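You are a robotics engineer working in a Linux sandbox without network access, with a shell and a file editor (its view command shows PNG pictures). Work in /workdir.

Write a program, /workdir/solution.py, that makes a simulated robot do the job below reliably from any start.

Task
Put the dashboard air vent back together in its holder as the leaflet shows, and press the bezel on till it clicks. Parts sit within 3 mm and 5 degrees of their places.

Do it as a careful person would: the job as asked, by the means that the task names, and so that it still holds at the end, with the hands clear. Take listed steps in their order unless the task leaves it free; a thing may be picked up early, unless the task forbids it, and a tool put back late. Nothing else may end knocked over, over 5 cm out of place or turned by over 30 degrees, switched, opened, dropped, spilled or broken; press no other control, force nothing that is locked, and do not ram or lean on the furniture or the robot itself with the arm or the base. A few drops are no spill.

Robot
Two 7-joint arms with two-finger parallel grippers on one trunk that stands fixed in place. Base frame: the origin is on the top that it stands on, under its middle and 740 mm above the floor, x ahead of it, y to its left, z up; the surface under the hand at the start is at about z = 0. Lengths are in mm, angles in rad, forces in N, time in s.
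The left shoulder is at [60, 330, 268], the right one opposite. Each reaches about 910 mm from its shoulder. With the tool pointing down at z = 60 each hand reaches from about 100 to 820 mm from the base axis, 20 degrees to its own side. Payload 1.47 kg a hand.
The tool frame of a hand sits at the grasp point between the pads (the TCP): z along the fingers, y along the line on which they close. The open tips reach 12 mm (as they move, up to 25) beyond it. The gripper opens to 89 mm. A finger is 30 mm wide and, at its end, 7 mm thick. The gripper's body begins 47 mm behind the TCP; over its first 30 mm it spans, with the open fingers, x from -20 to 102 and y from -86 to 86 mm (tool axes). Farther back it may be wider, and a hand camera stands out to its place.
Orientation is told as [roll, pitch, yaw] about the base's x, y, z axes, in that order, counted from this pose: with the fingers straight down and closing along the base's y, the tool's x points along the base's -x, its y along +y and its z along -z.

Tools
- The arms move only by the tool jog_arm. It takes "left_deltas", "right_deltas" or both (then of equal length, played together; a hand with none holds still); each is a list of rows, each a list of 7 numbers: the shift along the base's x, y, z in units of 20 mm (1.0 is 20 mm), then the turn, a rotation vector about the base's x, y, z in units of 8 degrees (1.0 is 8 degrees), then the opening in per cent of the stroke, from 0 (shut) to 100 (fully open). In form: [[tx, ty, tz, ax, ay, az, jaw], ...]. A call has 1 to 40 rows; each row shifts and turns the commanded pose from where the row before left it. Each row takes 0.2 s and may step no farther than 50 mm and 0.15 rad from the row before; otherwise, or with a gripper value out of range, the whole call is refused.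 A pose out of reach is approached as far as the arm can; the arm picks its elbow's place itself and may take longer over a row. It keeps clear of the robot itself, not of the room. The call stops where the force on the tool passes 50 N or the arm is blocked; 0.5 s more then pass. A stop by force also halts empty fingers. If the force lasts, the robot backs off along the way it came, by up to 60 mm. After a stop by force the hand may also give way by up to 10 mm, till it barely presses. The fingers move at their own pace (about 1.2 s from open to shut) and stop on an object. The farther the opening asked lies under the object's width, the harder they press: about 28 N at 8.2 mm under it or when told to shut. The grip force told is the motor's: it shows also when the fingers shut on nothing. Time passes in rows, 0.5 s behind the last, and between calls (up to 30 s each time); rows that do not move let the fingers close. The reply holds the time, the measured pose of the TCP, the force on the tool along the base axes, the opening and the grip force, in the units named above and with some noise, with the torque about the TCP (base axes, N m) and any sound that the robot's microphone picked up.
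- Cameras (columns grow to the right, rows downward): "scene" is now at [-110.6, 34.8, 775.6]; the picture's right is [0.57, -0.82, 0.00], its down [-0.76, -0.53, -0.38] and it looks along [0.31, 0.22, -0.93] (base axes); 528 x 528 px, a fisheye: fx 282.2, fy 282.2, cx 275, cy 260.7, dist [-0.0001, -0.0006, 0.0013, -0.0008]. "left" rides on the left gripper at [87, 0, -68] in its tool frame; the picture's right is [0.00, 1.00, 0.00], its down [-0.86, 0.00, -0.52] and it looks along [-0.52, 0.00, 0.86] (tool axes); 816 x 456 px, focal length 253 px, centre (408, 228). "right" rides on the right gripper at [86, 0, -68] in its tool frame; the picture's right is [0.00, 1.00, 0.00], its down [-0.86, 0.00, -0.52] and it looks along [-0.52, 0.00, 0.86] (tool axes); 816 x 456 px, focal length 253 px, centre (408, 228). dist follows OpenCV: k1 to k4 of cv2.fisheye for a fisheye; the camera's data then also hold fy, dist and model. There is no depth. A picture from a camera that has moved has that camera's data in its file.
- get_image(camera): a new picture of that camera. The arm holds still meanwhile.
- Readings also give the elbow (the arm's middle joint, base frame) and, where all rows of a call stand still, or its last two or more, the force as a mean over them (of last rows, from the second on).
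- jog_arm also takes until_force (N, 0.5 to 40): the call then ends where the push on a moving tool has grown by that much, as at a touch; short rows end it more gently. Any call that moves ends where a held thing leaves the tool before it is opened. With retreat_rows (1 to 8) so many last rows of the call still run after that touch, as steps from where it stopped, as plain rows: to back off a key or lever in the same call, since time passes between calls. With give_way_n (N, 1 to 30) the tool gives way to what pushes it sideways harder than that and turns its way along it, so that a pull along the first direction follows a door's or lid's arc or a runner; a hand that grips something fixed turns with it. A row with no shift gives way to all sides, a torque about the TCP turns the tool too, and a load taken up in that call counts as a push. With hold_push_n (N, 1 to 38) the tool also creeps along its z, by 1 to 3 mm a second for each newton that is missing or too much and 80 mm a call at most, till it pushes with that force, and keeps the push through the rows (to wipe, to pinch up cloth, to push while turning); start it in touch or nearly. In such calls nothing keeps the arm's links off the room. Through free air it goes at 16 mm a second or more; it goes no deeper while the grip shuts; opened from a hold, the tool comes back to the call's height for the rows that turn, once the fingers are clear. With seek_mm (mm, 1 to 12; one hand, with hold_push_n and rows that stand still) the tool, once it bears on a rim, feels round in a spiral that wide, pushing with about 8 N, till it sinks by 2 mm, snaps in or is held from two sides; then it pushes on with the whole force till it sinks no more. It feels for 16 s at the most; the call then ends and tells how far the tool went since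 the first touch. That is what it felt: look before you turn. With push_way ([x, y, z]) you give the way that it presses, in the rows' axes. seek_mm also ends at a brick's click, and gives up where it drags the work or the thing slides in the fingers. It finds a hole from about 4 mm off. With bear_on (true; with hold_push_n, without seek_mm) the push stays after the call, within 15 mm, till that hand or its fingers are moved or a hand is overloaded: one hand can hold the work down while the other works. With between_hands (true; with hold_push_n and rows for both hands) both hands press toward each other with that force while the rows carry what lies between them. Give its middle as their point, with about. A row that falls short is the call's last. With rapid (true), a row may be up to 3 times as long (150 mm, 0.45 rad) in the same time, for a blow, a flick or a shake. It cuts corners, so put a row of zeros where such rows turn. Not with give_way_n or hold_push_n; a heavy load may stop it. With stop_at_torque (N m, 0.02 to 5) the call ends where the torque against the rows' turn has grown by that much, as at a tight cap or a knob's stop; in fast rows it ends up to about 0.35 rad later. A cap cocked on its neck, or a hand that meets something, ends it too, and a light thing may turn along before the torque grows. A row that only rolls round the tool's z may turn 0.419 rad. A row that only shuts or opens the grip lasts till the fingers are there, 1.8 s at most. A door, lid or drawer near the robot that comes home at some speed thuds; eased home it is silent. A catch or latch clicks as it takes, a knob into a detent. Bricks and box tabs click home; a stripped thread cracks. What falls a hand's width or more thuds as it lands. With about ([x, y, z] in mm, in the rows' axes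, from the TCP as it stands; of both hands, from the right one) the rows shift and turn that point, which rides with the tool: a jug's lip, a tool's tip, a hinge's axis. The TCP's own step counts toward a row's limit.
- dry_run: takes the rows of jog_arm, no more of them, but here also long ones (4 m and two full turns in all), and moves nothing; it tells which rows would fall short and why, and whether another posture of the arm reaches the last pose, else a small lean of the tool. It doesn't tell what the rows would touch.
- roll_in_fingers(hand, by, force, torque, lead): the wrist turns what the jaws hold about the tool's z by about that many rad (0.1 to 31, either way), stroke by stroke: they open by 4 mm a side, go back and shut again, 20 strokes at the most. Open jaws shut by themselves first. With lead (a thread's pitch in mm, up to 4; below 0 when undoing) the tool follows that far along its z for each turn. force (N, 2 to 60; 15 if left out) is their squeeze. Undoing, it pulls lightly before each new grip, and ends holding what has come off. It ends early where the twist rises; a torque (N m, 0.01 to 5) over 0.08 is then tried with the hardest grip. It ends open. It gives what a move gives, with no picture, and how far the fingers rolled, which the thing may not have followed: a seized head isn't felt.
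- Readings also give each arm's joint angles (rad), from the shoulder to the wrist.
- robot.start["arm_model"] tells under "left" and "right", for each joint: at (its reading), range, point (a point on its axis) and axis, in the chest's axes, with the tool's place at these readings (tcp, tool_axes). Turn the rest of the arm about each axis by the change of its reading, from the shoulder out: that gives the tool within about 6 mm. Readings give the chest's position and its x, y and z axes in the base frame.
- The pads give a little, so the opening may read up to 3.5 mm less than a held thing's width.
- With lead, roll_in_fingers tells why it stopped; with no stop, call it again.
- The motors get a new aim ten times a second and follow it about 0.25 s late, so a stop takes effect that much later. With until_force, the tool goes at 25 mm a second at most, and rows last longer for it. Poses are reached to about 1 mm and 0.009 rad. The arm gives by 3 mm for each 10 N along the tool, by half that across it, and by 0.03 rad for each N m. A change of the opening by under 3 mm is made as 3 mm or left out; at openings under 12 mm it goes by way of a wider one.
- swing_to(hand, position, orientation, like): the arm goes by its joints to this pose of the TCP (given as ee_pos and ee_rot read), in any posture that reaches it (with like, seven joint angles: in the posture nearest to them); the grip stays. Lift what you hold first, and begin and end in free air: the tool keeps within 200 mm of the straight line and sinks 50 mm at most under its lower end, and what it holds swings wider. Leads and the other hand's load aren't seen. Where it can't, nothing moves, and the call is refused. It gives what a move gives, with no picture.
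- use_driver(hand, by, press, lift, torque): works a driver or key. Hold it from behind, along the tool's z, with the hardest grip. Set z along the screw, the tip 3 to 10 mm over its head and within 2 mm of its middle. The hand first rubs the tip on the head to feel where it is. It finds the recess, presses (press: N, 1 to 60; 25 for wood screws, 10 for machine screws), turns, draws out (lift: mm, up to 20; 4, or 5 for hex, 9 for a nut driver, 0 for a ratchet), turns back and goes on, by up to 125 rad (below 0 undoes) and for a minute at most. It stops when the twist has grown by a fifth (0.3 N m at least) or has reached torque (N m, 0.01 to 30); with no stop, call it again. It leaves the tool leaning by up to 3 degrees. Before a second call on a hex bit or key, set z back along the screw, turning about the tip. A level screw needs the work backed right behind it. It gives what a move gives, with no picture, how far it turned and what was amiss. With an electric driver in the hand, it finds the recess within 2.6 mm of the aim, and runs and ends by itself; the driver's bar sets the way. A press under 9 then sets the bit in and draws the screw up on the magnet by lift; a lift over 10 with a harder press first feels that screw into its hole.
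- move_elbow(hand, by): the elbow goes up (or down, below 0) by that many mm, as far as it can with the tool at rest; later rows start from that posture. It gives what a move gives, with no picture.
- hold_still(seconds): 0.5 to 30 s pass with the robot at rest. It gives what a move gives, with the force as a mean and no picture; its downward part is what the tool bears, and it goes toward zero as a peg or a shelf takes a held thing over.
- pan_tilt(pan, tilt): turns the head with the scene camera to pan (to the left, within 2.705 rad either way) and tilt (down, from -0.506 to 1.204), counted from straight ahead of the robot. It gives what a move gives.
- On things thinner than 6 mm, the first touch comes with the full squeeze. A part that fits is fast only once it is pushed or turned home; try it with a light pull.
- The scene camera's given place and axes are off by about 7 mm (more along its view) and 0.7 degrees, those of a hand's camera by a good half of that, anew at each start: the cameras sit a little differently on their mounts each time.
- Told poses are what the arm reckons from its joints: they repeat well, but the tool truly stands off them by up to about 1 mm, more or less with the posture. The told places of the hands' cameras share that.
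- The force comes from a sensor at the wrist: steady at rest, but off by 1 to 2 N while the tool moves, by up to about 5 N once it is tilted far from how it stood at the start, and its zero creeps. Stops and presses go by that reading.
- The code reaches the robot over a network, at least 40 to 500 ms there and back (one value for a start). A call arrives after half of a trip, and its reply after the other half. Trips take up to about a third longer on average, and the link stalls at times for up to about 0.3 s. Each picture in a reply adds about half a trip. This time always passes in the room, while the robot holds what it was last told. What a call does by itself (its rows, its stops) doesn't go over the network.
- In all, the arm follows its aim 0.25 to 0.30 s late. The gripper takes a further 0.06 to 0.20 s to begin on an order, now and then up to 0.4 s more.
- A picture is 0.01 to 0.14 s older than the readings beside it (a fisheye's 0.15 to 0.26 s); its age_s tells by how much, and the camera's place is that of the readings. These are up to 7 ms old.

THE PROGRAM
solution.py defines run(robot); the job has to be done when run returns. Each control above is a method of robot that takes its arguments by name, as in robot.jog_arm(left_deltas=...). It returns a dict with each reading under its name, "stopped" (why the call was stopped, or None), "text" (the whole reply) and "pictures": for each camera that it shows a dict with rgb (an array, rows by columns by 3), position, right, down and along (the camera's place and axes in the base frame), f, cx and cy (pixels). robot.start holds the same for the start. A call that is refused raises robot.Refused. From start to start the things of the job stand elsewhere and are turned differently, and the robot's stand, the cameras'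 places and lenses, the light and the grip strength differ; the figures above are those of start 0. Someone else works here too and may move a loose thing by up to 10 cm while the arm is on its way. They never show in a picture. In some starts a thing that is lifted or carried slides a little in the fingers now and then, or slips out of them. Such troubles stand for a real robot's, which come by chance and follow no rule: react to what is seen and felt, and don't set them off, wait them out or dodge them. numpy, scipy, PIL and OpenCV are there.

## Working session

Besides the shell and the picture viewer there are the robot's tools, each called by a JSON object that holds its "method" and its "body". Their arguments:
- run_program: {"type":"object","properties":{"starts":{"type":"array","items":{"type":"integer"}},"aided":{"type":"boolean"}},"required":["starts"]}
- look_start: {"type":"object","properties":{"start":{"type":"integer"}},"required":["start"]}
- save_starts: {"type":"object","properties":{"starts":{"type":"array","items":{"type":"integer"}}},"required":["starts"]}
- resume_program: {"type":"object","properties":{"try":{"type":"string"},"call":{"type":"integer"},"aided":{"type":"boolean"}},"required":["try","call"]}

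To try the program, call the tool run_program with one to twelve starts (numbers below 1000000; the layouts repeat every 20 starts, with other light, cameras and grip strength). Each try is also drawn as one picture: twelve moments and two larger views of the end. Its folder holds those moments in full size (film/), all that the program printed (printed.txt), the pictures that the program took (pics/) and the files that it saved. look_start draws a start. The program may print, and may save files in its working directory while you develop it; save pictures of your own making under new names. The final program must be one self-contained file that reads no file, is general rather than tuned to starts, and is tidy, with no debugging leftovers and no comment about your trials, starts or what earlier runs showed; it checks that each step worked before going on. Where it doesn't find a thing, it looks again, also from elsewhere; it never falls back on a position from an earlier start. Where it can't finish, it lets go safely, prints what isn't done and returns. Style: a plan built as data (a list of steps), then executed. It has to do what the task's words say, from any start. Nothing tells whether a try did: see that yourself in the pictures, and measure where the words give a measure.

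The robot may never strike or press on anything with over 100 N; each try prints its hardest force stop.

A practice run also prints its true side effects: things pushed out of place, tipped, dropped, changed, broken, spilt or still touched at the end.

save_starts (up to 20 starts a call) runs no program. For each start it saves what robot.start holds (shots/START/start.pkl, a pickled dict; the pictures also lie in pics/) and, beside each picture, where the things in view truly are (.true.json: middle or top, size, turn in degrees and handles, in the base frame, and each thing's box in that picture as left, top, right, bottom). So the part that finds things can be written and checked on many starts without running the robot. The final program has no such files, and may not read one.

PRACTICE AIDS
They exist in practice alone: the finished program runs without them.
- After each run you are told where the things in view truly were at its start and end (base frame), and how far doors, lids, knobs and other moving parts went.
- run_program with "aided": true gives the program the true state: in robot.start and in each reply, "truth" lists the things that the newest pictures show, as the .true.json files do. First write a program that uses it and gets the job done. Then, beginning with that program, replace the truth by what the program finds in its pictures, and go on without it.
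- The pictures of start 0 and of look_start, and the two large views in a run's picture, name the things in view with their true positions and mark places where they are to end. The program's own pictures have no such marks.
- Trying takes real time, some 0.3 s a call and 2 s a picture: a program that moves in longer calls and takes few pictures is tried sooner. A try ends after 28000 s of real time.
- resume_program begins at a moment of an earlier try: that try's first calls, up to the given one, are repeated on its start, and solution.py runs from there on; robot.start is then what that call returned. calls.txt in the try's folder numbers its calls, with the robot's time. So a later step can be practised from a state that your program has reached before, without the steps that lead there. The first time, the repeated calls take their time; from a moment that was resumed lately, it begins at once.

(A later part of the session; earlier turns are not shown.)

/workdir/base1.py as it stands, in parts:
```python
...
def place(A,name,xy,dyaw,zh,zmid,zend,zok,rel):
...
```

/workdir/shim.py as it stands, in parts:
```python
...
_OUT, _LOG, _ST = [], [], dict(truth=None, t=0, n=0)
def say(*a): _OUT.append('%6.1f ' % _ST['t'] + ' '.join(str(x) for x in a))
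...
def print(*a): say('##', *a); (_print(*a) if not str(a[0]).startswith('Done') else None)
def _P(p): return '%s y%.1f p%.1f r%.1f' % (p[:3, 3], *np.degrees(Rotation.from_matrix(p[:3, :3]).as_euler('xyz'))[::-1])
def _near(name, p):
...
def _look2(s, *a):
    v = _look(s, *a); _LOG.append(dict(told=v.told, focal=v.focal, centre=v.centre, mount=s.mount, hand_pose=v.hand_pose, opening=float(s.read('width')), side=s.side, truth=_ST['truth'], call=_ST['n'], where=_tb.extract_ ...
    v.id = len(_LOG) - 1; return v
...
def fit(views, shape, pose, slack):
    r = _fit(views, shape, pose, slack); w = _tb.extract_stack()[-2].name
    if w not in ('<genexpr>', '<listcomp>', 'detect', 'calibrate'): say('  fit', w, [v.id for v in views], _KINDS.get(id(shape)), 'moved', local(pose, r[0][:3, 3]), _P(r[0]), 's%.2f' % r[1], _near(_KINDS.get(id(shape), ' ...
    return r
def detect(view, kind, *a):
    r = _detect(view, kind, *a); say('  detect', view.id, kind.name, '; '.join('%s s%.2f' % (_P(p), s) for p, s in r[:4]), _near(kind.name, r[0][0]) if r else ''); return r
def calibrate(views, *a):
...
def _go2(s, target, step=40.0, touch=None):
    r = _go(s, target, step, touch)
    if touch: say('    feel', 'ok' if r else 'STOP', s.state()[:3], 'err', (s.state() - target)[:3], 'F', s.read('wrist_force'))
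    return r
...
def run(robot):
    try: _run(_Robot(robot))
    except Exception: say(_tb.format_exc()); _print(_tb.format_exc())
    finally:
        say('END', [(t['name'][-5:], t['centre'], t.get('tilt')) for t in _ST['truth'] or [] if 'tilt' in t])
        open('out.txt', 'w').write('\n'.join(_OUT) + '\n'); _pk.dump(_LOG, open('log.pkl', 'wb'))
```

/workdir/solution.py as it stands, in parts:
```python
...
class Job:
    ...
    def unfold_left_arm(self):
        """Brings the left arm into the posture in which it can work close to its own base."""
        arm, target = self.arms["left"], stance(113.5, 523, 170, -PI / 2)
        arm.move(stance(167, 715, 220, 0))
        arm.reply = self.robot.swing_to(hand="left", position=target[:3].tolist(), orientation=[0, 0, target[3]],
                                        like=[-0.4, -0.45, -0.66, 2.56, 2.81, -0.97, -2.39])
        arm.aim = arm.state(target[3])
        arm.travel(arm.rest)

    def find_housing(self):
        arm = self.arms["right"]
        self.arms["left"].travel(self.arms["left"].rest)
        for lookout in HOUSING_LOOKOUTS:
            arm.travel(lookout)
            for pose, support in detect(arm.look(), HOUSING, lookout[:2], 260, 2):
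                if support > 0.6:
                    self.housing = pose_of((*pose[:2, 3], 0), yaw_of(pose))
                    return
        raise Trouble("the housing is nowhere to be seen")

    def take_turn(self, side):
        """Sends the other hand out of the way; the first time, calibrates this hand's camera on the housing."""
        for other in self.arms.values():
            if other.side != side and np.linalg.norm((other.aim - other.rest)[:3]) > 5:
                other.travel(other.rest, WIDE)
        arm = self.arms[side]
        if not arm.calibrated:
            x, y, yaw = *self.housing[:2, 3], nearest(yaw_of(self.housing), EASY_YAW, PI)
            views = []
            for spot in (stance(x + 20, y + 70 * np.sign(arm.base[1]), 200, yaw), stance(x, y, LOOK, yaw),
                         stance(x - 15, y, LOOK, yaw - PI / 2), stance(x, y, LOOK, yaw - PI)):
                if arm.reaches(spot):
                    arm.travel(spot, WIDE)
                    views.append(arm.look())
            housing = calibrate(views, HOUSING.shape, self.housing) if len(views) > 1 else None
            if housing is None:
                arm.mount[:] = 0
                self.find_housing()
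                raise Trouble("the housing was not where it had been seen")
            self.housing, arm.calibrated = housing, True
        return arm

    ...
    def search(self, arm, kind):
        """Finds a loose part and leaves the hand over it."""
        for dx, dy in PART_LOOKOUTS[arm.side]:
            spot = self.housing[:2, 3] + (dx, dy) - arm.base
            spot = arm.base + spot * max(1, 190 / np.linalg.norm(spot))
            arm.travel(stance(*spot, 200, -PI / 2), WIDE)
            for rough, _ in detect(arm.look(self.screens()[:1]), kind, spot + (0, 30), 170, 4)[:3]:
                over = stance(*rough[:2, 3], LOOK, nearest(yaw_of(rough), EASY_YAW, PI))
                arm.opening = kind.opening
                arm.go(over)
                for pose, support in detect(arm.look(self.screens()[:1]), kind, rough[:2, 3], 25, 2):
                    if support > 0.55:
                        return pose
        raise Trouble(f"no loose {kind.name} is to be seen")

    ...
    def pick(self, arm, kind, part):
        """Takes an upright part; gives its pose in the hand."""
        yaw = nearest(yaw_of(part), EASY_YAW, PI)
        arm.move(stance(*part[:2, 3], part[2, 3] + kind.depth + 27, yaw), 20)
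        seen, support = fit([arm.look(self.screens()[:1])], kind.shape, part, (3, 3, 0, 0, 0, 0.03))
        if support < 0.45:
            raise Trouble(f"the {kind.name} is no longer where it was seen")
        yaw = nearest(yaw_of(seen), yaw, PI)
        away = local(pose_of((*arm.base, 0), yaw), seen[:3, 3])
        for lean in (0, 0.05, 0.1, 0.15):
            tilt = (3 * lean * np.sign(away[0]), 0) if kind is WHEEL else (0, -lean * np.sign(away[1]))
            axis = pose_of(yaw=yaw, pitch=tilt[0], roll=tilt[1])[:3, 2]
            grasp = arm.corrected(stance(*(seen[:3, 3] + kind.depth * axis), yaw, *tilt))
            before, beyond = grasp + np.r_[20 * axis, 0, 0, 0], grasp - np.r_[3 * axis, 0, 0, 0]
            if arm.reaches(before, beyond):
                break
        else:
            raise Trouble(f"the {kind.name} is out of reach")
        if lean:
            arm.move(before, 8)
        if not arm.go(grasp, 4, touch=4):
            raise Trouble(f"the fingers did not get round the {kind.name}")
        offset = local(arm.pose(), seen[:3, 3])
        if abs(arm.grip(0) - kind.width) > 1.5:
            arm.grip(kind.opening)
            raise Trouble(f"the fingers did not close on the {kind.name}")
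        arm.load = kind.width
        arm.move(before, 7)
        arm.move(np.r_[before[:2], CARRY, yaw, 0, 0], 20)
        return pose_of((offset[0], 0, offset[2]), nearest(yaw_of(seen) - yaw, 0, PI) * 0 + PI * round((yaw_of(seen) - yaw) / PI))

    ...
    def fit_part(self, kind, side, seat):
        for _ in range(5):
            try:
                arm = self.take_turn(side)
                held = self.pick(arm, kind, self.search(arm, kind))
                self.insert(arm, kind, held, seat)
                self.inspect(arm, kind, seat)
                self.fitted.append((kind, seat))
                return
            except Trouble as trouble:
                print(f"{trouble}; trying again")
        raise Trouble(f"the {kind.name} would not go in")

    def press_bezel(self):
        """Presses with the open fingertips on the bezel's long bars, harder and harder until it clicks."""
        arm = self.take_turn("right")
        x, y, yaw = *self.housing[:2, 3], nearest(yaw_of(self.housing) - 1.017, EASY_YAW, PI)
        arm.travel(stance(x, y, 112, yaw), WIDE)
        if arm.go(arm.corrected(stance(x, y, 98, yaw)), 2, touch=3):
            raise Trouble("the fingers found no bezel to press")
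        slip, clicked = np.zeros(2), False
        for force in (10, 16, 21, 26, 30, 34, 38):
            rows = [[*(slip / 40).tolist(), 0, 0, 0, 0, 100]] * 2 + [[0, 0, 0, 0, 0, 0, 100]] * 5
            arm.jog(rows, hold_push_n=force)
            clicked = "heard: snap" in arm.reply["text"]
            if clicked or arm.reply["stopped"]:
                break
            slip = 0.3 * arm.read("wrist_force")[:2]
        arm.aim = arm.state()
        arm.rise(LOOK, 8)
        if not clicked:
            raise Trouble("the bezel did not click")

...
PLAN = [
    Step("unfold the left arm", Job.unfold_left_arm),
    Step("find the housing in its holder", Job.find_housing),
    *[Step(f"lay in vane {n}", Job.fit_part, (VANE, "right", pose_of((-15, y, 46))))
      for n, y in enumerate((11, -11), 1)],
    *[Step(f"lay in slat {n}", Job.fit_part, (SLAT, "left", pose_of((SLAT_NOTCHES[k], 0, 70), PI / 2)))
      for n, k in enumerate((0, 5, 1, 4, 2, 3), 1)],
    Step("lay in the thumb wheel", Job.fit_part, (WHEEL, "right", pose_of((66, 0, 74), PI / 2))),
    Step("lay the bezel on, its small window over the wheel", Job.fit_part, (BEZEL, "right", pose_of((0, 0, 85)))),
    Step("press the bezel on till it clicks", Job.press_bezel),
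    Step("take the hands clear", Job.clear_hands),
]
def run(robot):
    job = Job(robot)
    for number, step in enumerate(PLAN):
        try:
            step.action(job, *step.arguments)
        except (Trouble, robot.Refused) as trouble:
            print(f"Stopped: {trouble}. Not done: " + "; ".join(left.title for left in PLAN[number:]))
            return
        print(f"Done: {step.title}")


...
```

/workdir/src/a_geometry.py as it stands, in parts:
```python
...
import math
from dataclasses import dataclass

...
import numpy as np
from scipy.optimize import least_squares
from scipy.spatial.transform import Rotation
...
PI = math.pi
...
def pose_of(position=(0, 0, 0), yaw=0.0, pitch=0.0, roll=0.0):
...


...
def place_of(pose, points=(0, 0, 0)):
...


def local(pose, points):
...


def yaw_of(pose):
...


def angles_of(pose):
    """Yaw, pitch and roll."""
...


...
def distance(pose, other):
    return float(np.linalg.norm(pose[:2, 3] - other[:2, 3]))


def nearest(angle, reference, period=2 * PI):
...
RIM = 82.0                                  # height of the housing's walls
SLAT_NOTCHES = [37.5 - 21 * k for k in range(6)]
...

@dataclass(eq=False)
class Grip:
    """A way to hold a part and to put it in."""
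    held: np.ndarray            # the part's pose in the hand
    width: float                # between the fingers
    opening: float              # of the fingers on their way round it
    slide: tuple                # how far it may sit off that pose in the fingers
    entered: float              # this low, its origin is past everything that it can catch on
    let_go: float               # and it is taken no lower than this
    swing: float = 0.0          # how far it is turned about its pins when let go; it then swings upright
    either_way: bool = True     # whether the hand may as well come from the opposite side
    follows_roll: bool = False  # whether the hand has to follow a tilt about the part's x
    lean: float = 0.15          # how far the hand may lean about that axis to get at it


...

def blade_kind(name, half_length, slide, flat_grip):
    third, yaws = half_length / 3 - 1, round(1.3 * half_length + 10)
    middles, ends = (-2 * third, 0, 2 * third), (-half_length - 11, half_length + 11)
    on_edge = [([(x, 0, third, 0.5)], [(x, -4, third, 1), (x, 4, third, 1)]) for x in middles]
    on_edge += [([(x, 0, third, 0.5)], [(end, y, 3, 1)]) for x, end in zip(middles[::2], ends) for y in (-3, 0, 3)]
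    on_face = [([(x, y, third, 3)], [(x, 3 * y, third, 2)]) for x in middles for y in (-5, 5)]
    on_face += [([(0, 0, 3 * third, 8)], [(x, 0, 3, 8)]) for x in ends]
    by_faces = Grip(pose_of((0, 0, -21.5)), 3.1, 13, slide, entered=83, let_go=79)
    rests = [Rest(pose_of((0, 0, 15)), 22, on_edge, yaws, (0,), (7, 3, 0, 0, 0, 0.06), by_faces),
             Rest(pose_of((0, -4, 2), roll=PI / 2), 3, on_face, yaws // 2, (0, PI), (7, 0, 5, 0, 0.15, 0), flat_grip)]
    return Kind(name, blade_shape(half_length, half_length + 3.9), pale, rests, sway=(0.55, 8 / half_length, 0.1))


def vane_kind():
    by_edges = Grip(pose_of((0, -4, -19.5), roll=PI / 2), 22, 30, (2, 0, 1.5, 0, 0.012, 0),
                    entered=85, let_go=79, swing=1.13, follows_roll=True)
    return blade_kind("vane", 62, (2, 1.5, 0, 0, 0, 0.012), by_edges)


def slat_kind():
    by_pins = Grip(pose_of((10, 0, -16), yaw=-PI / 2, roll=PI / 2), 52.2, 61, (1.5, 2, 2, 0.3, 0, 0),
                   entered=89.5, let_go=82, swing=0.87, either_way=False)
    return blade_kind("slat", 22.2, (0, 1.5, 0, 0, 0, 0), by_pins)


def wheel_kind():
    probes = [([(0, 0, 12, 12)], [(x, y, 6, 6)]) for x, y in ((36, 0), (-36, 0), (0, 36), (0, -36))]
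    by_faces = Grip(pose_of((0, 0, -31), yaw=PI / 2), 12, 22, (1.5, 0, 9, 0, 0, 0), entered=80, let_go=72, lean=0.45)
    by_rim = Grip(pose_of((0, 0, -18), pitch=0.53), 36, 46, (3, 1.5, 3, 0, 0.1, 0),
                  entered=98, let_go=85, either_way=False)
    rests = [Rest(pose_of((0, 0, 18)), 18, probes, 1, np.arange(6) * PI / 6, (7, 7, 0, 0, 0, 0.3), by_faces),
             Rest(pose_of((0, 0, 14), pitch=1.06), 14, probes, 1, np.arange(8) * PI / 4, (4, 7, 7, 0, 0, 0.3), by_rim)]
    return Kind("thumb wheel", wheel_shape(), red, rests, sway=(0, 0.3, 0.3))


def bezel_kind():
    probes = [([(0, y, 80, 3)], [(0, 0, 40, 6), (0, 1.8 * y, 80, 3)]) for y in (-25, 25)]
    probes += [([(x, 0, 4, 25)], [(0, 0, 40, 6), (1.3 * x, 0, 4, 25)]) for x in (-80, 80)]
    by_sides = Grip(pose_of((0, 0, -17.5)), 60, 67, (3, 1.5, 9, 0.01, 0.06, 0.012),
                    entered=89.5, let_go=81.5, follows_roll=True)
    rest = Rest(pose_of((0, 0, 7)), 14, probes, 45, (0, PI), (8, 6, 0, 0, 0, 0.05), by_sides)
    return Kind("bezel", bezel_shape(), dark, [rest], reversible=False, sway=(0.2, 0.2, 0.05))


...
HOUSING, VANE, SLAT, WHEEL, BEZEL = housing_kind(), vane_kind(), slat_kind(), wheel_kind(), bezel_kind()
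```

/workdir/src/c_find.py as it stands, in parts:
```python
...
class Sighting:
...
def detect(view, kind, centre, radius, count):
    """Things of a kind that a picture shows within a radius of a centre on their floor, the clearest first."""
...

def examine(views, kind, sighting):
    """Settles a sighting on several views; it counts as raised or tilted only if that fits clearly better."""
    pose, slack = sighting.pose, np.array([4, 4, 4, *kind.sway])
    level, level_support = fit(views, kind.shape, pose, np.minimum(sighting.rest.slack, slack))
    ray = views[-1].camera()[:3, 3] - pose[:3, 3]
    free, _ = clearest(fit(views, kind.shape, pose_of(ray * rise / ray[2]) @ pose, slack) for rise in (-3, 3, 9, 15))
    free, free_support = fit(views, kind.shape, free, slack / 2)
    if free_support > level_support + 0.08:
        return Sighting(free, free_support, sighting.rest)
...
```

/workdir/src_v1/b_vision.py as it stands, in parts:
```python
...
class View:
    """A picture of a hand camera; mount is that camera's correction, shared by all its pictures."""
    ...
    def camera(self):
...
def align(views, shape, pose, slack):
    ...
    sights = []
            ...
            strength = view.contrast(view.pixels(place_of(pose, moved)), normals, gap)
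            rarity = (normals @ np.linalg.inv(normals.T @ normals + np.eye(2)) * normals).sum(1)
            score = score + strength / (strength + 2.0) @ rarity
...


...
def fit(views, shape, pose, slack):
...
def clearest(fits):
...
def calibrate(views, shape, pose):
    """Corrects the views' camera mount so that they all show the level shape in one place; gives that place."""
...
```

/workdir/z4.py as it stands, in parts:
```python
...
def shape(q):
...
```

View /workdir/pics/u1.png

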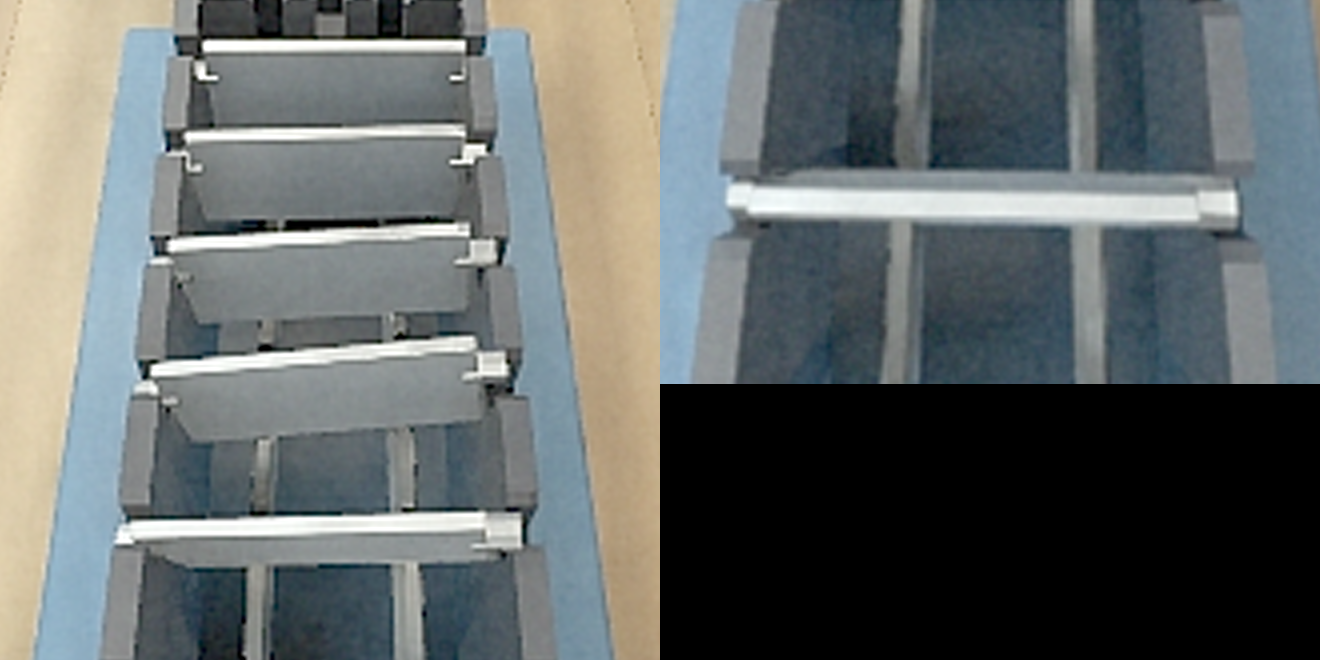

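```bash
cd /workdir && python3 - <<'EOF'
s=open('src/a_geometry.py').read()
old=s[s.index("    entered: float              #"):s.index("@dataclass(eq=False)\nclass Rest")]
s=s.replace(old,'''    catches: float              # the height of its origin at which it may first catch on the housing,
    entered: float              # at which it is past all that it can catch on,
    let_go: float               # and below which it is not taken
    swing: float = 0.0          # how far it is turned about its pins on its way in; let go, it swings upright
    lean: float = 0.1           # how far the hand may lean about the part's x to get at it
    either_way: bool = True     # whether the hand may as well come from the opposite side
    follows_roll: bool = False  # whether the hand has to follow a tilt about the part's x


''')
s=s.replace("by_faces = Grip(pose_of((0, 0, -21.5)), 3.1, 13, slide, entered=83, let_go=79)",
"by_faces = Grip(pose_of((0, 0, -21.5)), 3.1, 13, slide, 97, 83, let_go, swing=0.26, lean=0.26)")
s=s.replace("def blade_kind(name, half_length, slide, flat_grip):","def blade_kind(name, half_length, slide, let_go, flat_grip):")
s=s.replace("""(2, 0, 1.5, 0, 0.012, 0),
                    entered=85, let_go=79, swing=1.13, follows_roll=True)
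    return blade_kind("vane", 62, (2, 1.5, 0, 0, 0, 0.012), by_edges)""","""(2, 0, 1.5, 0, 0.012, 0), 90, 85, 79,
                    swing=1.13, follows_roll=True)
    return blade_kind("vane", 62, (2, 1.5, 0, 0, 0, 0.012), 54, by_edges)""")
s=s.replace("""(1.5, 2, 2, 0.3, 0, 0),
                   entered=89.5, let_go=82, swing=0.87, either_way=False)
    return blade_kind("slat", 22.2, (0, 1.5, 0, 0, 0, 0), by_pins)""","""(1.5, 2, 2, 0.3, 0, 0),
                   94, 90, 82, swing=0.87, either_way=False)
    return blade_kind("slat", 22.2, (0, 1.5, 0, 0, 0, 0), 78, by_pins)""")
s=s.replace("(1.5, 0, 9, 0, 0, 0), entered=80, let_go=72, lean=0.45)","(1.5, 0, 9, 0, 0, 0), 86, 80, 72, lean=0.45)")
s=s.replace("""(3, 1.5, 3, 0, 0.1, 0),
                  entered=98, let_go=85, either_way=False)""","""(3, 1.5, 3, 0, 0.1, 0), 96, 98, 85, either_way=False)""")
s=s.replace("""(3, 1.5, 9, 0.01, 0.06, 0.012),
                    entered=89.5, let_go=81.5, follows_roll=True)""","""(3, 1.5, 9, 0.01, 0.06, 0.012), 95, 89.5, 81.5, follows_roll=True)""")
s=s.replace("from scipy.optimize","from numpy.linalg import inv, norm\nfrom scipy.optimize").replace("np.linalg.norm(","norm(").replace("np.linalg.inv(","inv(")
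open('src/a_geometry.py','w').write(s)
s=open('src/b_vision.py').read()
s=s.replace("np.linalg.norm(","norm(").replace("np.linalg.inv(","inv(")
open('src/b_vision.py','w').write(s)
s=open('src/c_find.py').read()
i=s.index("def examine")
s=s[:i]+'''def examine(views, kind, sighting, way):
    """Settles a sighting on several views; it counts as raised along a way, or tilted, only if that fits much better."""
    pose, slack = sighting.pose, np.array([4, 4, 4, *kind.sway])
    level, level_support = fit(views, kind.shape, pose, np.minimum(sighting.rest.slack, slack))
    free, _ = clearest(fit(views, kind.shape, pose_of(way * rise / way[2]) @ pose, slack) for rise in (-3, 3, 9, 15))
    free, free_support = fit(views, kind.shape, free, slack / 2)
    if free_support > level_support + 0.08:
        return Sighting(free, free_support, sighting.rest)
    return Sighting(level, level_support, sighting.rest)


def level_slack(pose, shift, turn):
    """The slack, in its own frame, of a thing that can only slide and turn on a level floor."""
    upright = np.abs(pose[2, :3]) > 0.8
    return np.r_[shift * ~upright, turn * upright]

'''
open('src/c_find.py','w').write(s)
EOF
cat > src/d_arm.py <<'EOF'

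# ---------------------------------------------------------------- moving

WIDE = 88.7             # the fingers' full opening
CARRY = 148.0           # at this height of the TCP a held part clears everything
LOOK = 135.0            # and at this one the empty fingers do
EASY_YAW = -2.2         # round this yaw the hand cameras point away from the trunk and the arms' bases


class Trouble(Exception):
    """Something did not go as it should."""


def stance(x, y, z, yaw, pitch=0.0, roll=0.0):
    """Where a hand is to be; the yaw counts whole turns of the wrist."""
    return np.array([x, y, z, yaw, pitch, roll], float)


def hand_pose(state):
    return pose_of(state[:3], *state[3:])


def backed(state, length):
    """The stance that far back along the fingers."""
    return np.r_[place_of(hand_pose(state), (0, 0, length)), state[3:]]


def at_height(state, height):
    return np.r_[state[:2], height, state[3:]]


class Arm:
    def __init__(self, robot, side, base, wrist, rest):
        self.robot, self.side, self.base, self.rest = robot, side, np.array(base, float), rest
        self.wrist = wrist          # the middle of the hand's yaws, counted from the way the arm points
        self.reply, self.opening = robot.start, WIDE
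        self.mount, self.calibrated = np.zeros(6), False
        self.load = None            # the width of what the fingers are to be holding
        self.taken_at = None        # the stance in which they took it
        self.aim = self.state(0.0)

    def read(self, name):
        return np.array(self.reply[f"{self.side}_{name}"], float)

    def state(self, yaw_near=None):
        roll, pitch, yaw = self.read("ee_rot")
        return stance(*self.read("ee_pos"), nearest(yaw, self.aim[3] if yaw_near is None else yaw_near), pitch, roll)

    def pose(self):
        return hand_pose(self.state())

    def middle_yaw(self, position):
        x, y = position[:2] - self.base
        return math.atan2(y, x) + self.wrist

    def stance_for(self, pose):
        yaw, pitch, roll = angles_of(pose)
        return stance(*pose[:3, 3], nearest(yaw, self.middle_yaw(pose[:3, 3])), pitch, roll)

    def strain(self, state):
        """How awkward a stance is, for its yaw, for being near the wrist's stops and for leaning."""
        near_stop = max(0.0, abs(state[3] - self.middle_yaw(state)) - 2.9)
        return abs(state[3] - EASY_YAW) + 20 * near_stop + 20 * (1 - hand_pose(state)[2, 2])

    def rows(self, start, end, step):
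        """Rows from one stance to another, on an arc that keeps its distance from the arm's own base."""
        def polar(state):
            x, y = state[:2] - self.base
            return np.r_[math.hypot(x, y), math.atan2(y, x), state[2:]]

        a, b = polar(start), polar(end)
        length = norm((b - a)[:3] * [1, max(a[0], b[0]), 1])
        way = np.linspace(a, b, 1 + math.ceil(max(length / step, norm((b - a)[3:]) / 0.135, 1)))
        way[:, :2] = self.base + way[:, :1] * np.c_[np.cos(way[:, 1]), np.sin(way[:, 1])]
        turns = Rotation.from_euler("xyz", way[:, :2:-1])
        spins = np.degrees((turns[1:] * turns[:-1].inv()).as_rotvec()) / 8
        return np.c_[np.diff(way[:, :3], axis=0) / 20, spins, np.full(len(spins), self.jaw())].tolist()

    def jaw(self):
        return min(100.0, 100 * self.opening / WIDE)

    def jog(self, rows, **options):
        self.reply = self.robot.jog_arm(**{f"{self.side}_deltas": rows}, **options)

    def reaches(self, *stances):
        """Whether the arm could go through these stances in turn."""
        way = [self.aim, *stances]
        rows = [row for start, end in zip(way, way[1:]) for row in self.rows(start, end, 60)]
        return len(rows) > 40 or "every row" in self.robot.dry_run(**{f"{self.side}_deltas": rows})["text"]

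    def go(self, target, step=40.0, touch=None):
        """Moves toward a stance, with touch only until something pushes back; tells whether nothing stopped it."""
        rows, halfway = self.rows(self.aim, target, step), (self.aim[3] + target[3]) / 2
        for first in range(0, len(rows), 40):
            self.jog(rows[first:first + 40], **({"until_force": touch} if touch else {}))
            if self.reply["stopped"]:
                break
        now, free = self.state(halfway), not self.reply["stopped"]
        arrived = free and "out of reach" not in self.reply["text"] and norm((now - target)[:3]) < 3.5
        self.aim = target.copy() if arrived else now
        if self.load and abs(self.read("width") - self.load) > 1 + 0.2 * self.load:
            self.load = None
            raise Trouble("the part slipped out of the fingers")
        return free

    def move(self, target, step=40.0, touch=None, within=4.0):
        """Moves through free air to a stance, or to within so many mm of it."""
        if not self.go(target, step, touch) and self.load is None:
            raise Trouble(f"the {self.side} hand met something on its way")
        if norm((self.aim - target) * [1, 1, 1, 50, 50, 50]) > within:
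            raise Trouble(f"the {self.side} hand cannot get to {np.round(target[:3])}")

    def rise(self, height, step=20.0):
        if self.aim[2] < height - 1:
            self.move(at_height(self.aim, height), step, within=12)

    def travel(self, target, opening=None):
        """Goes up, across and, feeling its way, down to a stance; the fingers take a new opening on the way."""
        clear = CARRY if self.load else LOOK
        self.rise(clear)
        self.opening = self.opening if opening is None else opening
        self.move(at_height(target, max(target[2], clear)), within=40)
        if target[2] < clear - 1:
            self.move(target, 5, touch=6)

    def corrected(self, target, gain=0.7):
        """A stance shifted against the error with which the arm now follows its aim."""
        return target + gain * (self.aim - self.state()) * [1, 1, 1, 1, 0, 0]

    def grip(self, opening):
        self.opening = opening
        self.jog([[0, 0, 0, 0, 0, 0, self.jaw()]])
        return float(self.read("width"))

    def release(self):
        """Opens the fingers just enough and draws them back."""
        width, self.load = self.load, None
        self.grip(4.4 + 1.08 * width)
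        self.move(backed(self.aim, 14), 6, within=12)

    def put_back(self):
        """Sets whatever the fingers still hold down where it was taken, or else on what is below."""
        if self.load:
            with suppress(Trouble):
                self.travel(at_height(self.taken_at, self.taken_at[2] + 20))
        if self.load:
            with suppress(Trouble):
                self.go(at_height(self.aim, 20), 4, touch=3)
                self.release()

    def look(self, screens=()):
        picture = self.robot.get_image(camera=self.side)["pictures"][self.side]
        view = View(picture, self.mount, self.pose(), float(self.read("width")))
        view.screens += screens
        return view

    def look_round(self, pose, screens):
        """Two pictures of a thing, first from its side and then along it."""
        def spot(yaw, ahead):
            return self.stance_for(pose_of((*pose[:2, 3], LOOK), yaw) @ pose_of((ahead, 0, 0)))

        along = min((spot(yaw_of(pose) + flip, 0) for flip in (0, PI)), key=self.strain)
        views = []
        for state in (min((spot(along[3] + turn, 20) for turn in (-1.3, 1.3)), key=self.strain), along):
            self.travel(state, WIDE)
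            views.append(self.look(screens))
        return views

EOF
cat > src/e_job.py <<'EOF'

# ---------------------------------------------------------------- the job

HOUSING_LOOKOUTS = [stance(230, 40, 270, 0), stance(280, 180, 270, -PI / 2), stance(280, -130, 270, -PI / 2)]
PART_LOOKOUTS = {"left": [(0, 230), (0, 370), (50, 110), (20, -40), (10, -200)],
                 "right": [(10, -270), (10, -130), (40, -400), (20, 0), (20, 170)]}
AHEAD = 120             # the hands stay within so much of the housing, since the leaflet stands behind it
BAY = (-15, 0, 0)       # the middle of the housing's large bay
FEELERS = [(0, 0), (1.2, 0), (-1.2, 0), (2.4, 0), (-2.4, 0), (0.6, 1.6), (-0.6, -1.6), (3.6, 0), (-3.6, 0)]
PUSHES = (10, 16, 21, 26, 30, 34, 38)


class Job:
    def __init__(self, robot):
        self.robot = robot
        self.arms = {"left": Arm(robot, "left", (60, 330), -0.17, stance(130, 590, 200, -PI / 2)),
                     "right": Arm(robot, "right", (60, -330), -3.3, stance(290, -300, 200, -PI / 2))}
        self.housing = None
        self.fitted = []            # (kind, seat in the housing) of the parts that are in

    # -------- getting ready

    def unfold_left_arm(self):
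        """Brings the left arm into the posture in which it can work close to its own base."""
        arm, target = self.arms["left"], stance(113.5, 523, 170, -PI / 2)
        arm.move(stance(167, 715, 220, 0))
        arm.reply = self.robot.swing_to(hand="left", position=target[:3].tolist(), orientation=[0, 0, target[3]],
                                        like=[-0.4, -0.45, -0.66, 2.56, 2.81, -0.97, -2.39])
        arm.aim = arm.state(target[3])
        arm.travel(arm.rest)

    def make_way_for(self, side):
        for other in self.arms.values():
            if other.side != side and norm((other.aim - other.rest)[:3]) > 5:
                other.travel(other.rest, WIDE)
        return self.arms[side]

    def find_housing(self):
        arm = self.make_way_for("right")
        for lookout in HOUSING_LOOKOUTS:
            arm.travel(lookout, WIDE)
            for sighting in detect(arm.look(), HOUSING, (*lookout[:2], 0), 260, 2):
                if sighting.support > 0.55:
                    self.housing = pose_of((*sighting.pose[:2, 3], 0), yaw_of(sighting.pose))
                    return
        raise Trouble("the housing is nowhere to be seen")

    def take_turn(self, side):
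        """Sends the other hand out of the way; the first time, calibrates this hand's camera on the housing."""
        if self.housing is None:
            self.find_housing()
        arm = self.make_way_for(side)
        if not arm.calibrated:
            x, y, yaw = *self.housing[:2, 3], nearest(yaw_of(self.housing), EASY_YAW, PI)
            views = []
            for spot in (stance(x + 20, y + 70 * np.sign(arm.base[1]), 200, yaw), stance(x, y, LOOK, yaw),
                         stance(x - 15, y, LOOK, yaw - PI / 2), stance(x, y, LOOK, yaw - PI)):
                if arm.reaches(spot):
                    arm.travel(spot, WIDE)
                    views.append(arm.look(self.screens()[1:]))
            self.housing = calibrate(views, HOUSING.shape, self.housing) if len(views) > 1 else None
            if self.housing is None:
                raise Trouble("the housing is not where it was seen")
            arm.calibrated = True
        return arm

    # -------- looking

    def screens(self):
        return [(HOUSING.shape, self.housing)] + [(kind.shape, self.housing @ seat) for kind, seat in self.fitted]

    def see_housing(self, views):
        """Measures the housing anew, since it has play in its holder."""
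        self.housing, support = fit(views, HOUSING.shape, self.housing, (3, 3, 0, 0, 0, 0.02))
        if support < 0.42:
            self.housing = None
            raise Trouble("the housing is not where it was seen")

    def in_housing(self, pose):
        return bool((np.abs(local(self.housing, pose[:3, 3])[:2]) < (88, 32)).all())

    def search(self, arm, kind):
        """Finds a loose part beside the housing; upright ones come first, which makes room round a fallen one."""
        for shift in PART_LOOKOUTS[arm.side]:
            spot = self.housing[:2, 3] + shift - arm.base
            spot = arm.base + spot * max(1, 190 / norm(spot))
            arm.travel(stance(*spot, 200, -PI / 2), WIDE)
            roughs = [rough for rough in detect(arm.look(self.screens()[:1]), kind, (*spot + (0, 30), 4), 170, 4)
                      if rough.support > 0.42 and rough.pose[0, 3] < self.housing[0, 3] + AHEAD
                      and not self.in_housing(rough.pose)]
            roughs.sort(key=lambda rough: -rough.support - 0.25 * (rough.rest is kind.rests[0]))
            for rough in roughs[:4]:
                with suppress(Trouble):
                    views = arm.look_round(rough.pose, self.screens()[:1])
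                    for sighting in self.examined(views, kind, (*rough.pose[:2, 3], 4), 18, 1):
                        return sighting
        raise Trouble(f"no loose {kind.name} is to be seen")

    @staticmethod
    def examined(views, kind, centre, radius, count):
        """The parts round a centre that the last view shows and that all views bear out."""
        for rough in detect(views[-1], kind, centre, radius, count):
            sighting = examine(views, kind, rough, views[-1].camera()[:3, 3] - rough.pose[:3, 3])
            if sighting.support > 0.58:
                yield sighting

    def inspect(self, arm, kind, seat):
        """Looks for a part in its seat, or else astray in the housing."""
        views = arm.look_round(self.housing @ seat, self.screens()[1:])
        if kind is not BEZEL:
            self.see_housing(views)
            for view in views:
                view.screens.append((HOUSING.shape, self.housing))
        sighting = examine(views, kind, Sighting(self.housing @ seat, 0, kind.rests[0]), np.array([0, 0, 1]))
        if sighting.support > (0.48 if self.is_seated(kind, sighting, seat) else 0.58):
            return sighting
        for floor in (RIM, RIM - 23):
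            for sighting in self.examined(views, kind, place_of(self.housing, (0, 0, floor)), 90, 2):
                if not any(self.is_seated(other, sighting, taken) for other, taken in self.fitted):
                    return sighting
        return None

    def is_seated(self, kind, sighting, seat):
        """Whether no point of a part is more than a little off its place."""
        points = kind.shape.points
        seen = local(self.housing @ seat, place_of(sighting.pose, points))
        flips = ([1, 1, 1], [-1, -1, 1])[:1 + kind.reversible]
        return min(norm(seen - points * flip, axis=1).max() for flip in flips) < 4

    # -------- handling

    def awkwardness(self, arm, state, part):
        """The strain of a stance for a part; in the housing the hand has to lean away from the walls."""
        inward = (place_of(self.housing, BAY) - part[:3, 3]) * [1, 1, 0] * self.in_housing(part)
        return arm.strain(state) - hand_pose(state)[:3, 2] @ inward / max(1, norm(inward) / 10)

    def plan_grasp(self, arm, sighting):
        """The easiest stance in which the arm can take a part, and the pose that it will have in the hand."""
        grip, (yaw, pitch, roll) = sighting.rest.grip, angles_of(sighting.pose)
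        part = pose_of(sighting.pose[:3, 3], yaw, pitch, roll if grip.follows_roll else angles_of(sighting.rest.pose)[2])
        ways = [(arm.stance_for(part @ pose_of(roll=lean) @ inv(held)), held)
                for held in [pose_of(yaw=flip) @ grip.held for flip in (0, PI)[:1 + grip.either_way]]
                for lean in np.linspace(-grip.lean, grip.lean, 7)]
        for grasp, held in sorted(ways, key=lambda way: self.awkwardness(arm, way[0], part)):
            if arm.reaches(backed(grasp, 27), backed(grasp, -3)):
                return grasp, held
        raise Trouble(f"the {arm.side} hand cannot reach the part")

    def pick(self, arm, kind, sighting):
        """Takes a part and lifts it; gives its pose in the hand."""
        grip, part = sighting.rest.grip, sighting.pose
        grasp, held = self.plan_grasp(arm, sighting)
        arm.travel(backed(grasp, 27), grip.opening)
        seen, support = fit([arm.look(self.screens())], kind.shape, part, level_slack(part, 3, 0.03))
        if support < 0.42:
            raise Trouble(f"the {kind.name} is no longer where it was seen")
        grasp[:4] += *(seen - part)[:3, 3], nearest(yaw_of(seen) - yaw_of(part), 0)
        arm.go(arm.corrected(grasp), 4, touch=4)
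        if norm((arm.state() - grasp)[:3]) > 5:
            raise Trouble(f"the fingers did not get round the {kind.name}")
        held[::2, 3][:2] = local(arm.pose(), seen[:3, 3])[::2]
        if not -min(3.5, grip.width / 2) < arm.grip(0) - grip.width < 1.5:
            arm.grip(grip.opening)
            raise Trouble(f"the fingers did not close on the {kind.name}")
        arm.load, arm.taken_at = grip.width, grasp
        arm.rise(arm.aim[2] + 20, 7)
        return held

    def plan_entry(self, arm, kind, grip, held, seat):
        """The easiest pose in the housing in which the hand can let go of a part."""
        ways = [seat @ pose_of(yaw=flip, roll=swing)
                for flip in (0, PI)[:1 + kind.reversible] for swing in (grip.swing, -grip.swing)]
        return min(ways, key=lambda way: self.awkwardness(
            arm, arm.stance_for(self.housing @ way @ inv(held)), self.housing @ way))

    def insert(self, arm, kind, grip, held, seat):
        """Lowers a held part into its seat, feeling round where it catches, and lets go; tells whether it went in."""
        entry = self.plan_entry(arm, kind, grip, held, seat)
        tilt = pose_of((0, 0, 0), 0, *angles_of(entry @ inv(held))[1:])

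        def over_seat(height, shift=(0, 0)):
            goal = self.housing @ seat @ pose_of((*shift, height - seat[2, 3]))
            hand = pose_of(yaw=yaw_of(self.housing @ entry) - yaw_of(tilt @ held)) @ tilt
            return arm.stance_for(pose_of(goal[:3, 3] - place_of(hand, held[:3, 3])) @ hand)

        def lower(shift):
            for height, step, gain in ((grip.catches + 6, 4, 0.7), (grip.let_go, 2, 0.5)):
                if not arm.go(arm.corrected(over_seat(height, shift), gain), step, touch=3):
                    break
            return place_of(arm.pose(), held[:3, 3])[2]

        arm.travel(over_seat(116))
        view = arm.look(self.screens()[1:])
        pose, support = fit([view], kind.shape, view.hand_pose @ held, grip.slide)
        if support > 0.35:
            held = inv(view.hand_pose) @ pose
        view.screens.append((kind.shape, view.hand_pose @ held))
        self.see_housing([view])
        heights = {}
        for shift in FEELERS:
            heights[shift] = lower(shift)
            if heights[shift] < grip.entered:
                break
            arm.rise(arm.aim[2] + max(8, grip.catches + 8 - heights[shift]), 8)
        else:
            if min(heights.values()) > grip.entered + 5:
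                raise Trouble(f"the {kind.name} finds no way into the housing")
            lower(min(heights, key=heights.get))
        arm.release()
        return min(heights.values()) < grip.entered

    def fit_part(self, kind, side, seat):
        """Puts a part in and looks whether it sits; takes it up again if not, in the end with the other hand."""
        other, went_in = next(name for name in self.arms if name != side), False
        for attempt, hand in enumerate([side] * 5 + [other, other, side, side]):
            try:
                arm = self.take_turn(hand)
                sighting = self.inspect(arm, kind, seat) if attempt else None
                if self.is_seated(kind, sighting, seat) if sighting else went_in:
                    self.fitted.append((kind, seat))
                    return
                went_in, sighting = False, sighting or self.search(arm, kind)
                went_in = self.insert(arm, kind, sighting.rest.grip, self.pick(arm, kind, sighting), seat)
            except (Trouble, self.robot.Refused) as trouble:
                print(f"Trying again, as {trouble}")
                self.arms[hand].put_back()
        raise Trouble(f"the {kind.name} would not go in")

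    def press_once(self, arm):
        """Presses with the open fingertips on the bezel's long bars, harder and harder; tells whether it clicked."""
        yaw = nearest(yaw_of(self.housing) - 1.017, EASY_YAW, PI)
        arm.travel(stance(*self.housing[:2, 3], 112, yaw), WIDE)
        if arm.go(arm.corrected(stance(*self.housing[:2, 3], 98, yaw)), 2, touch=3):
            raise Trouble("the fingers found no bezel to press")
        touching, slip = arm.aim, np.zeros(2)
        for force in PUSHES:
            arm.jog([[*(slip / 40).tolist(), 0, 0, 0, 0, 100]] * 2 + [[0, 0, 0, 0, 0, 0, 100]] * 5, hold_push_n=force)
            arm.aim, slip = arm.state(), 0.3 * arm.read("wrist_force")[:2]
            if "heard: snap" in arm.reply["text"] or arm.reply["stopped"]:
                break
        else:
            arm.go(at_height(arm.aim, arm.aim[2] - 14), 1)
        return "heard: snap" in arm.reply["text"]

    def press_bezel(self):
        for _ in range(3):
            arm = self.take_turn("right")
            clicked = self.press_once(arm)
            arm.rise(LOOK, 8)
            if clicked:
                return
        raise Trouble("the bezel did not click")

    def clear_hands(self):
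        for arm in self.arms.values():
            arm.put_back()
            arm.travel(arm.rest, WIDE)


# ---------------------------------------------------------------- the plan

@dataclass
class Step:
    title: str
    action: object
    arguments: tuple = ()


PLAN = [
    Step("unfold the left arm", Job.unfold_left_arm),
    Step("find the housing in its holder", Job.find_housing),
    *[Step(f"lay in vane {n}", Job.fit_part, (VANE, "right", pose_of((-15, y, 50))))
      for n, y in enumerate((11, -11), 1)],
    *[Step(f"lay in slat {n}", Job.fit_part, (SLAT, "left", pose_of((SLAT_NOTCHES[k], 0, 74), PI / 2)))
      for n, k in enumerate((0, 5, 1, 4, 2, 3), 1)],
    Step("lay in the thumb wheel", Job.fit_part, (WHEEL, "right", pose_of((66, 0, 74)))),
    Step("lay the bezel on, its small window over the wheel", Job.fit_part, (BEZEL, "right", pose_of((0, 0, 85)))),
    Step("press the bezel on till it clicks", Job.press_bezel),
    Step("take the hands clear", Job.clear_hands),
]


def run(robot):
    job = Job(robot)
    for number, step in enumerate(PLAN):
        try:
            step.action(job, *step.arguments)
        except (Trouble, robot.Refused) as trouble:
            print(f"Stopped, as {trouble}. Not done: " + "; ".join(left.title for left in PLAN[number:]))
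            with suppress(Trouble, robot.Refused):
                job.clear_hands()
            return
        print(f"Done: {step.title}")
EOF
sed -i 's/^from dataclasses import dataclass/from contextlib import suppress\nfrom dataclasses import dataclass/' src/a_geometry.py
python3 - <<'EOF'
s=open('/workdir/shim.py').read()
s=s.replace("if w not in ('<genexpr>', '<listcomp>', 'detect', 'calibrate')","if w not in ('<genexpr>', '<listcomp>', 'detect', 'calibrate', 'examine')")
s=s.replace("""'; '.join('%s s%.2f' % (_P(p), s) for p, s in r[:4]), _near(kind.name, r[0][0]) if r else ''); return r""",
"""'; '.join('%s s%.2f' % (_P(x.pose), x.support) for x in r[:4]), _near(kind.name, r[0].pose) if r else ''); return r
_examine = examine
def examine(views, kind, *a):
    r = _examine(views, kind, *a); say('  examine', [v.id for v in views], kind.name, _P(r.pose), 's%.2f' % r.support, _near(kind.name, r.pose)); return r""")
s=s.replace("if touch: say('    feel', 'ok' if r else 'STOP', s.state()[:3], 'err'","if touch and (touch < 6 or not r): say('    feel', 'ok' if r else 'STOP', s.state()[:3], 'ypr', np.degrees(s.state()[3:]), 'err'")
s=s.replace("where=_tb.extract_stack()[-2].name","where=[f.name for f in _tb.extract_stack() if f.name != 'look_round'][-2]")
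s=s.replace("""[(t['name'][-5:], t['centre'], t.get('tilt')) for t in _ST['truth'] or [] if 'tilt' in t]""","""[(t['name'][-5:], t['centre'], t.get('tilt')) for t in _ST['truth'] or [] if t['name'][-4:] in ('slat', 'vane', 'heel', 'ezel')]""")
open('/workdir/shim.py','w').write(s)
EOF
./build.sh shim.py; python3 -m pyflakes solution.py 2>/dev/null | head
```

```text
1035 solution.py
```

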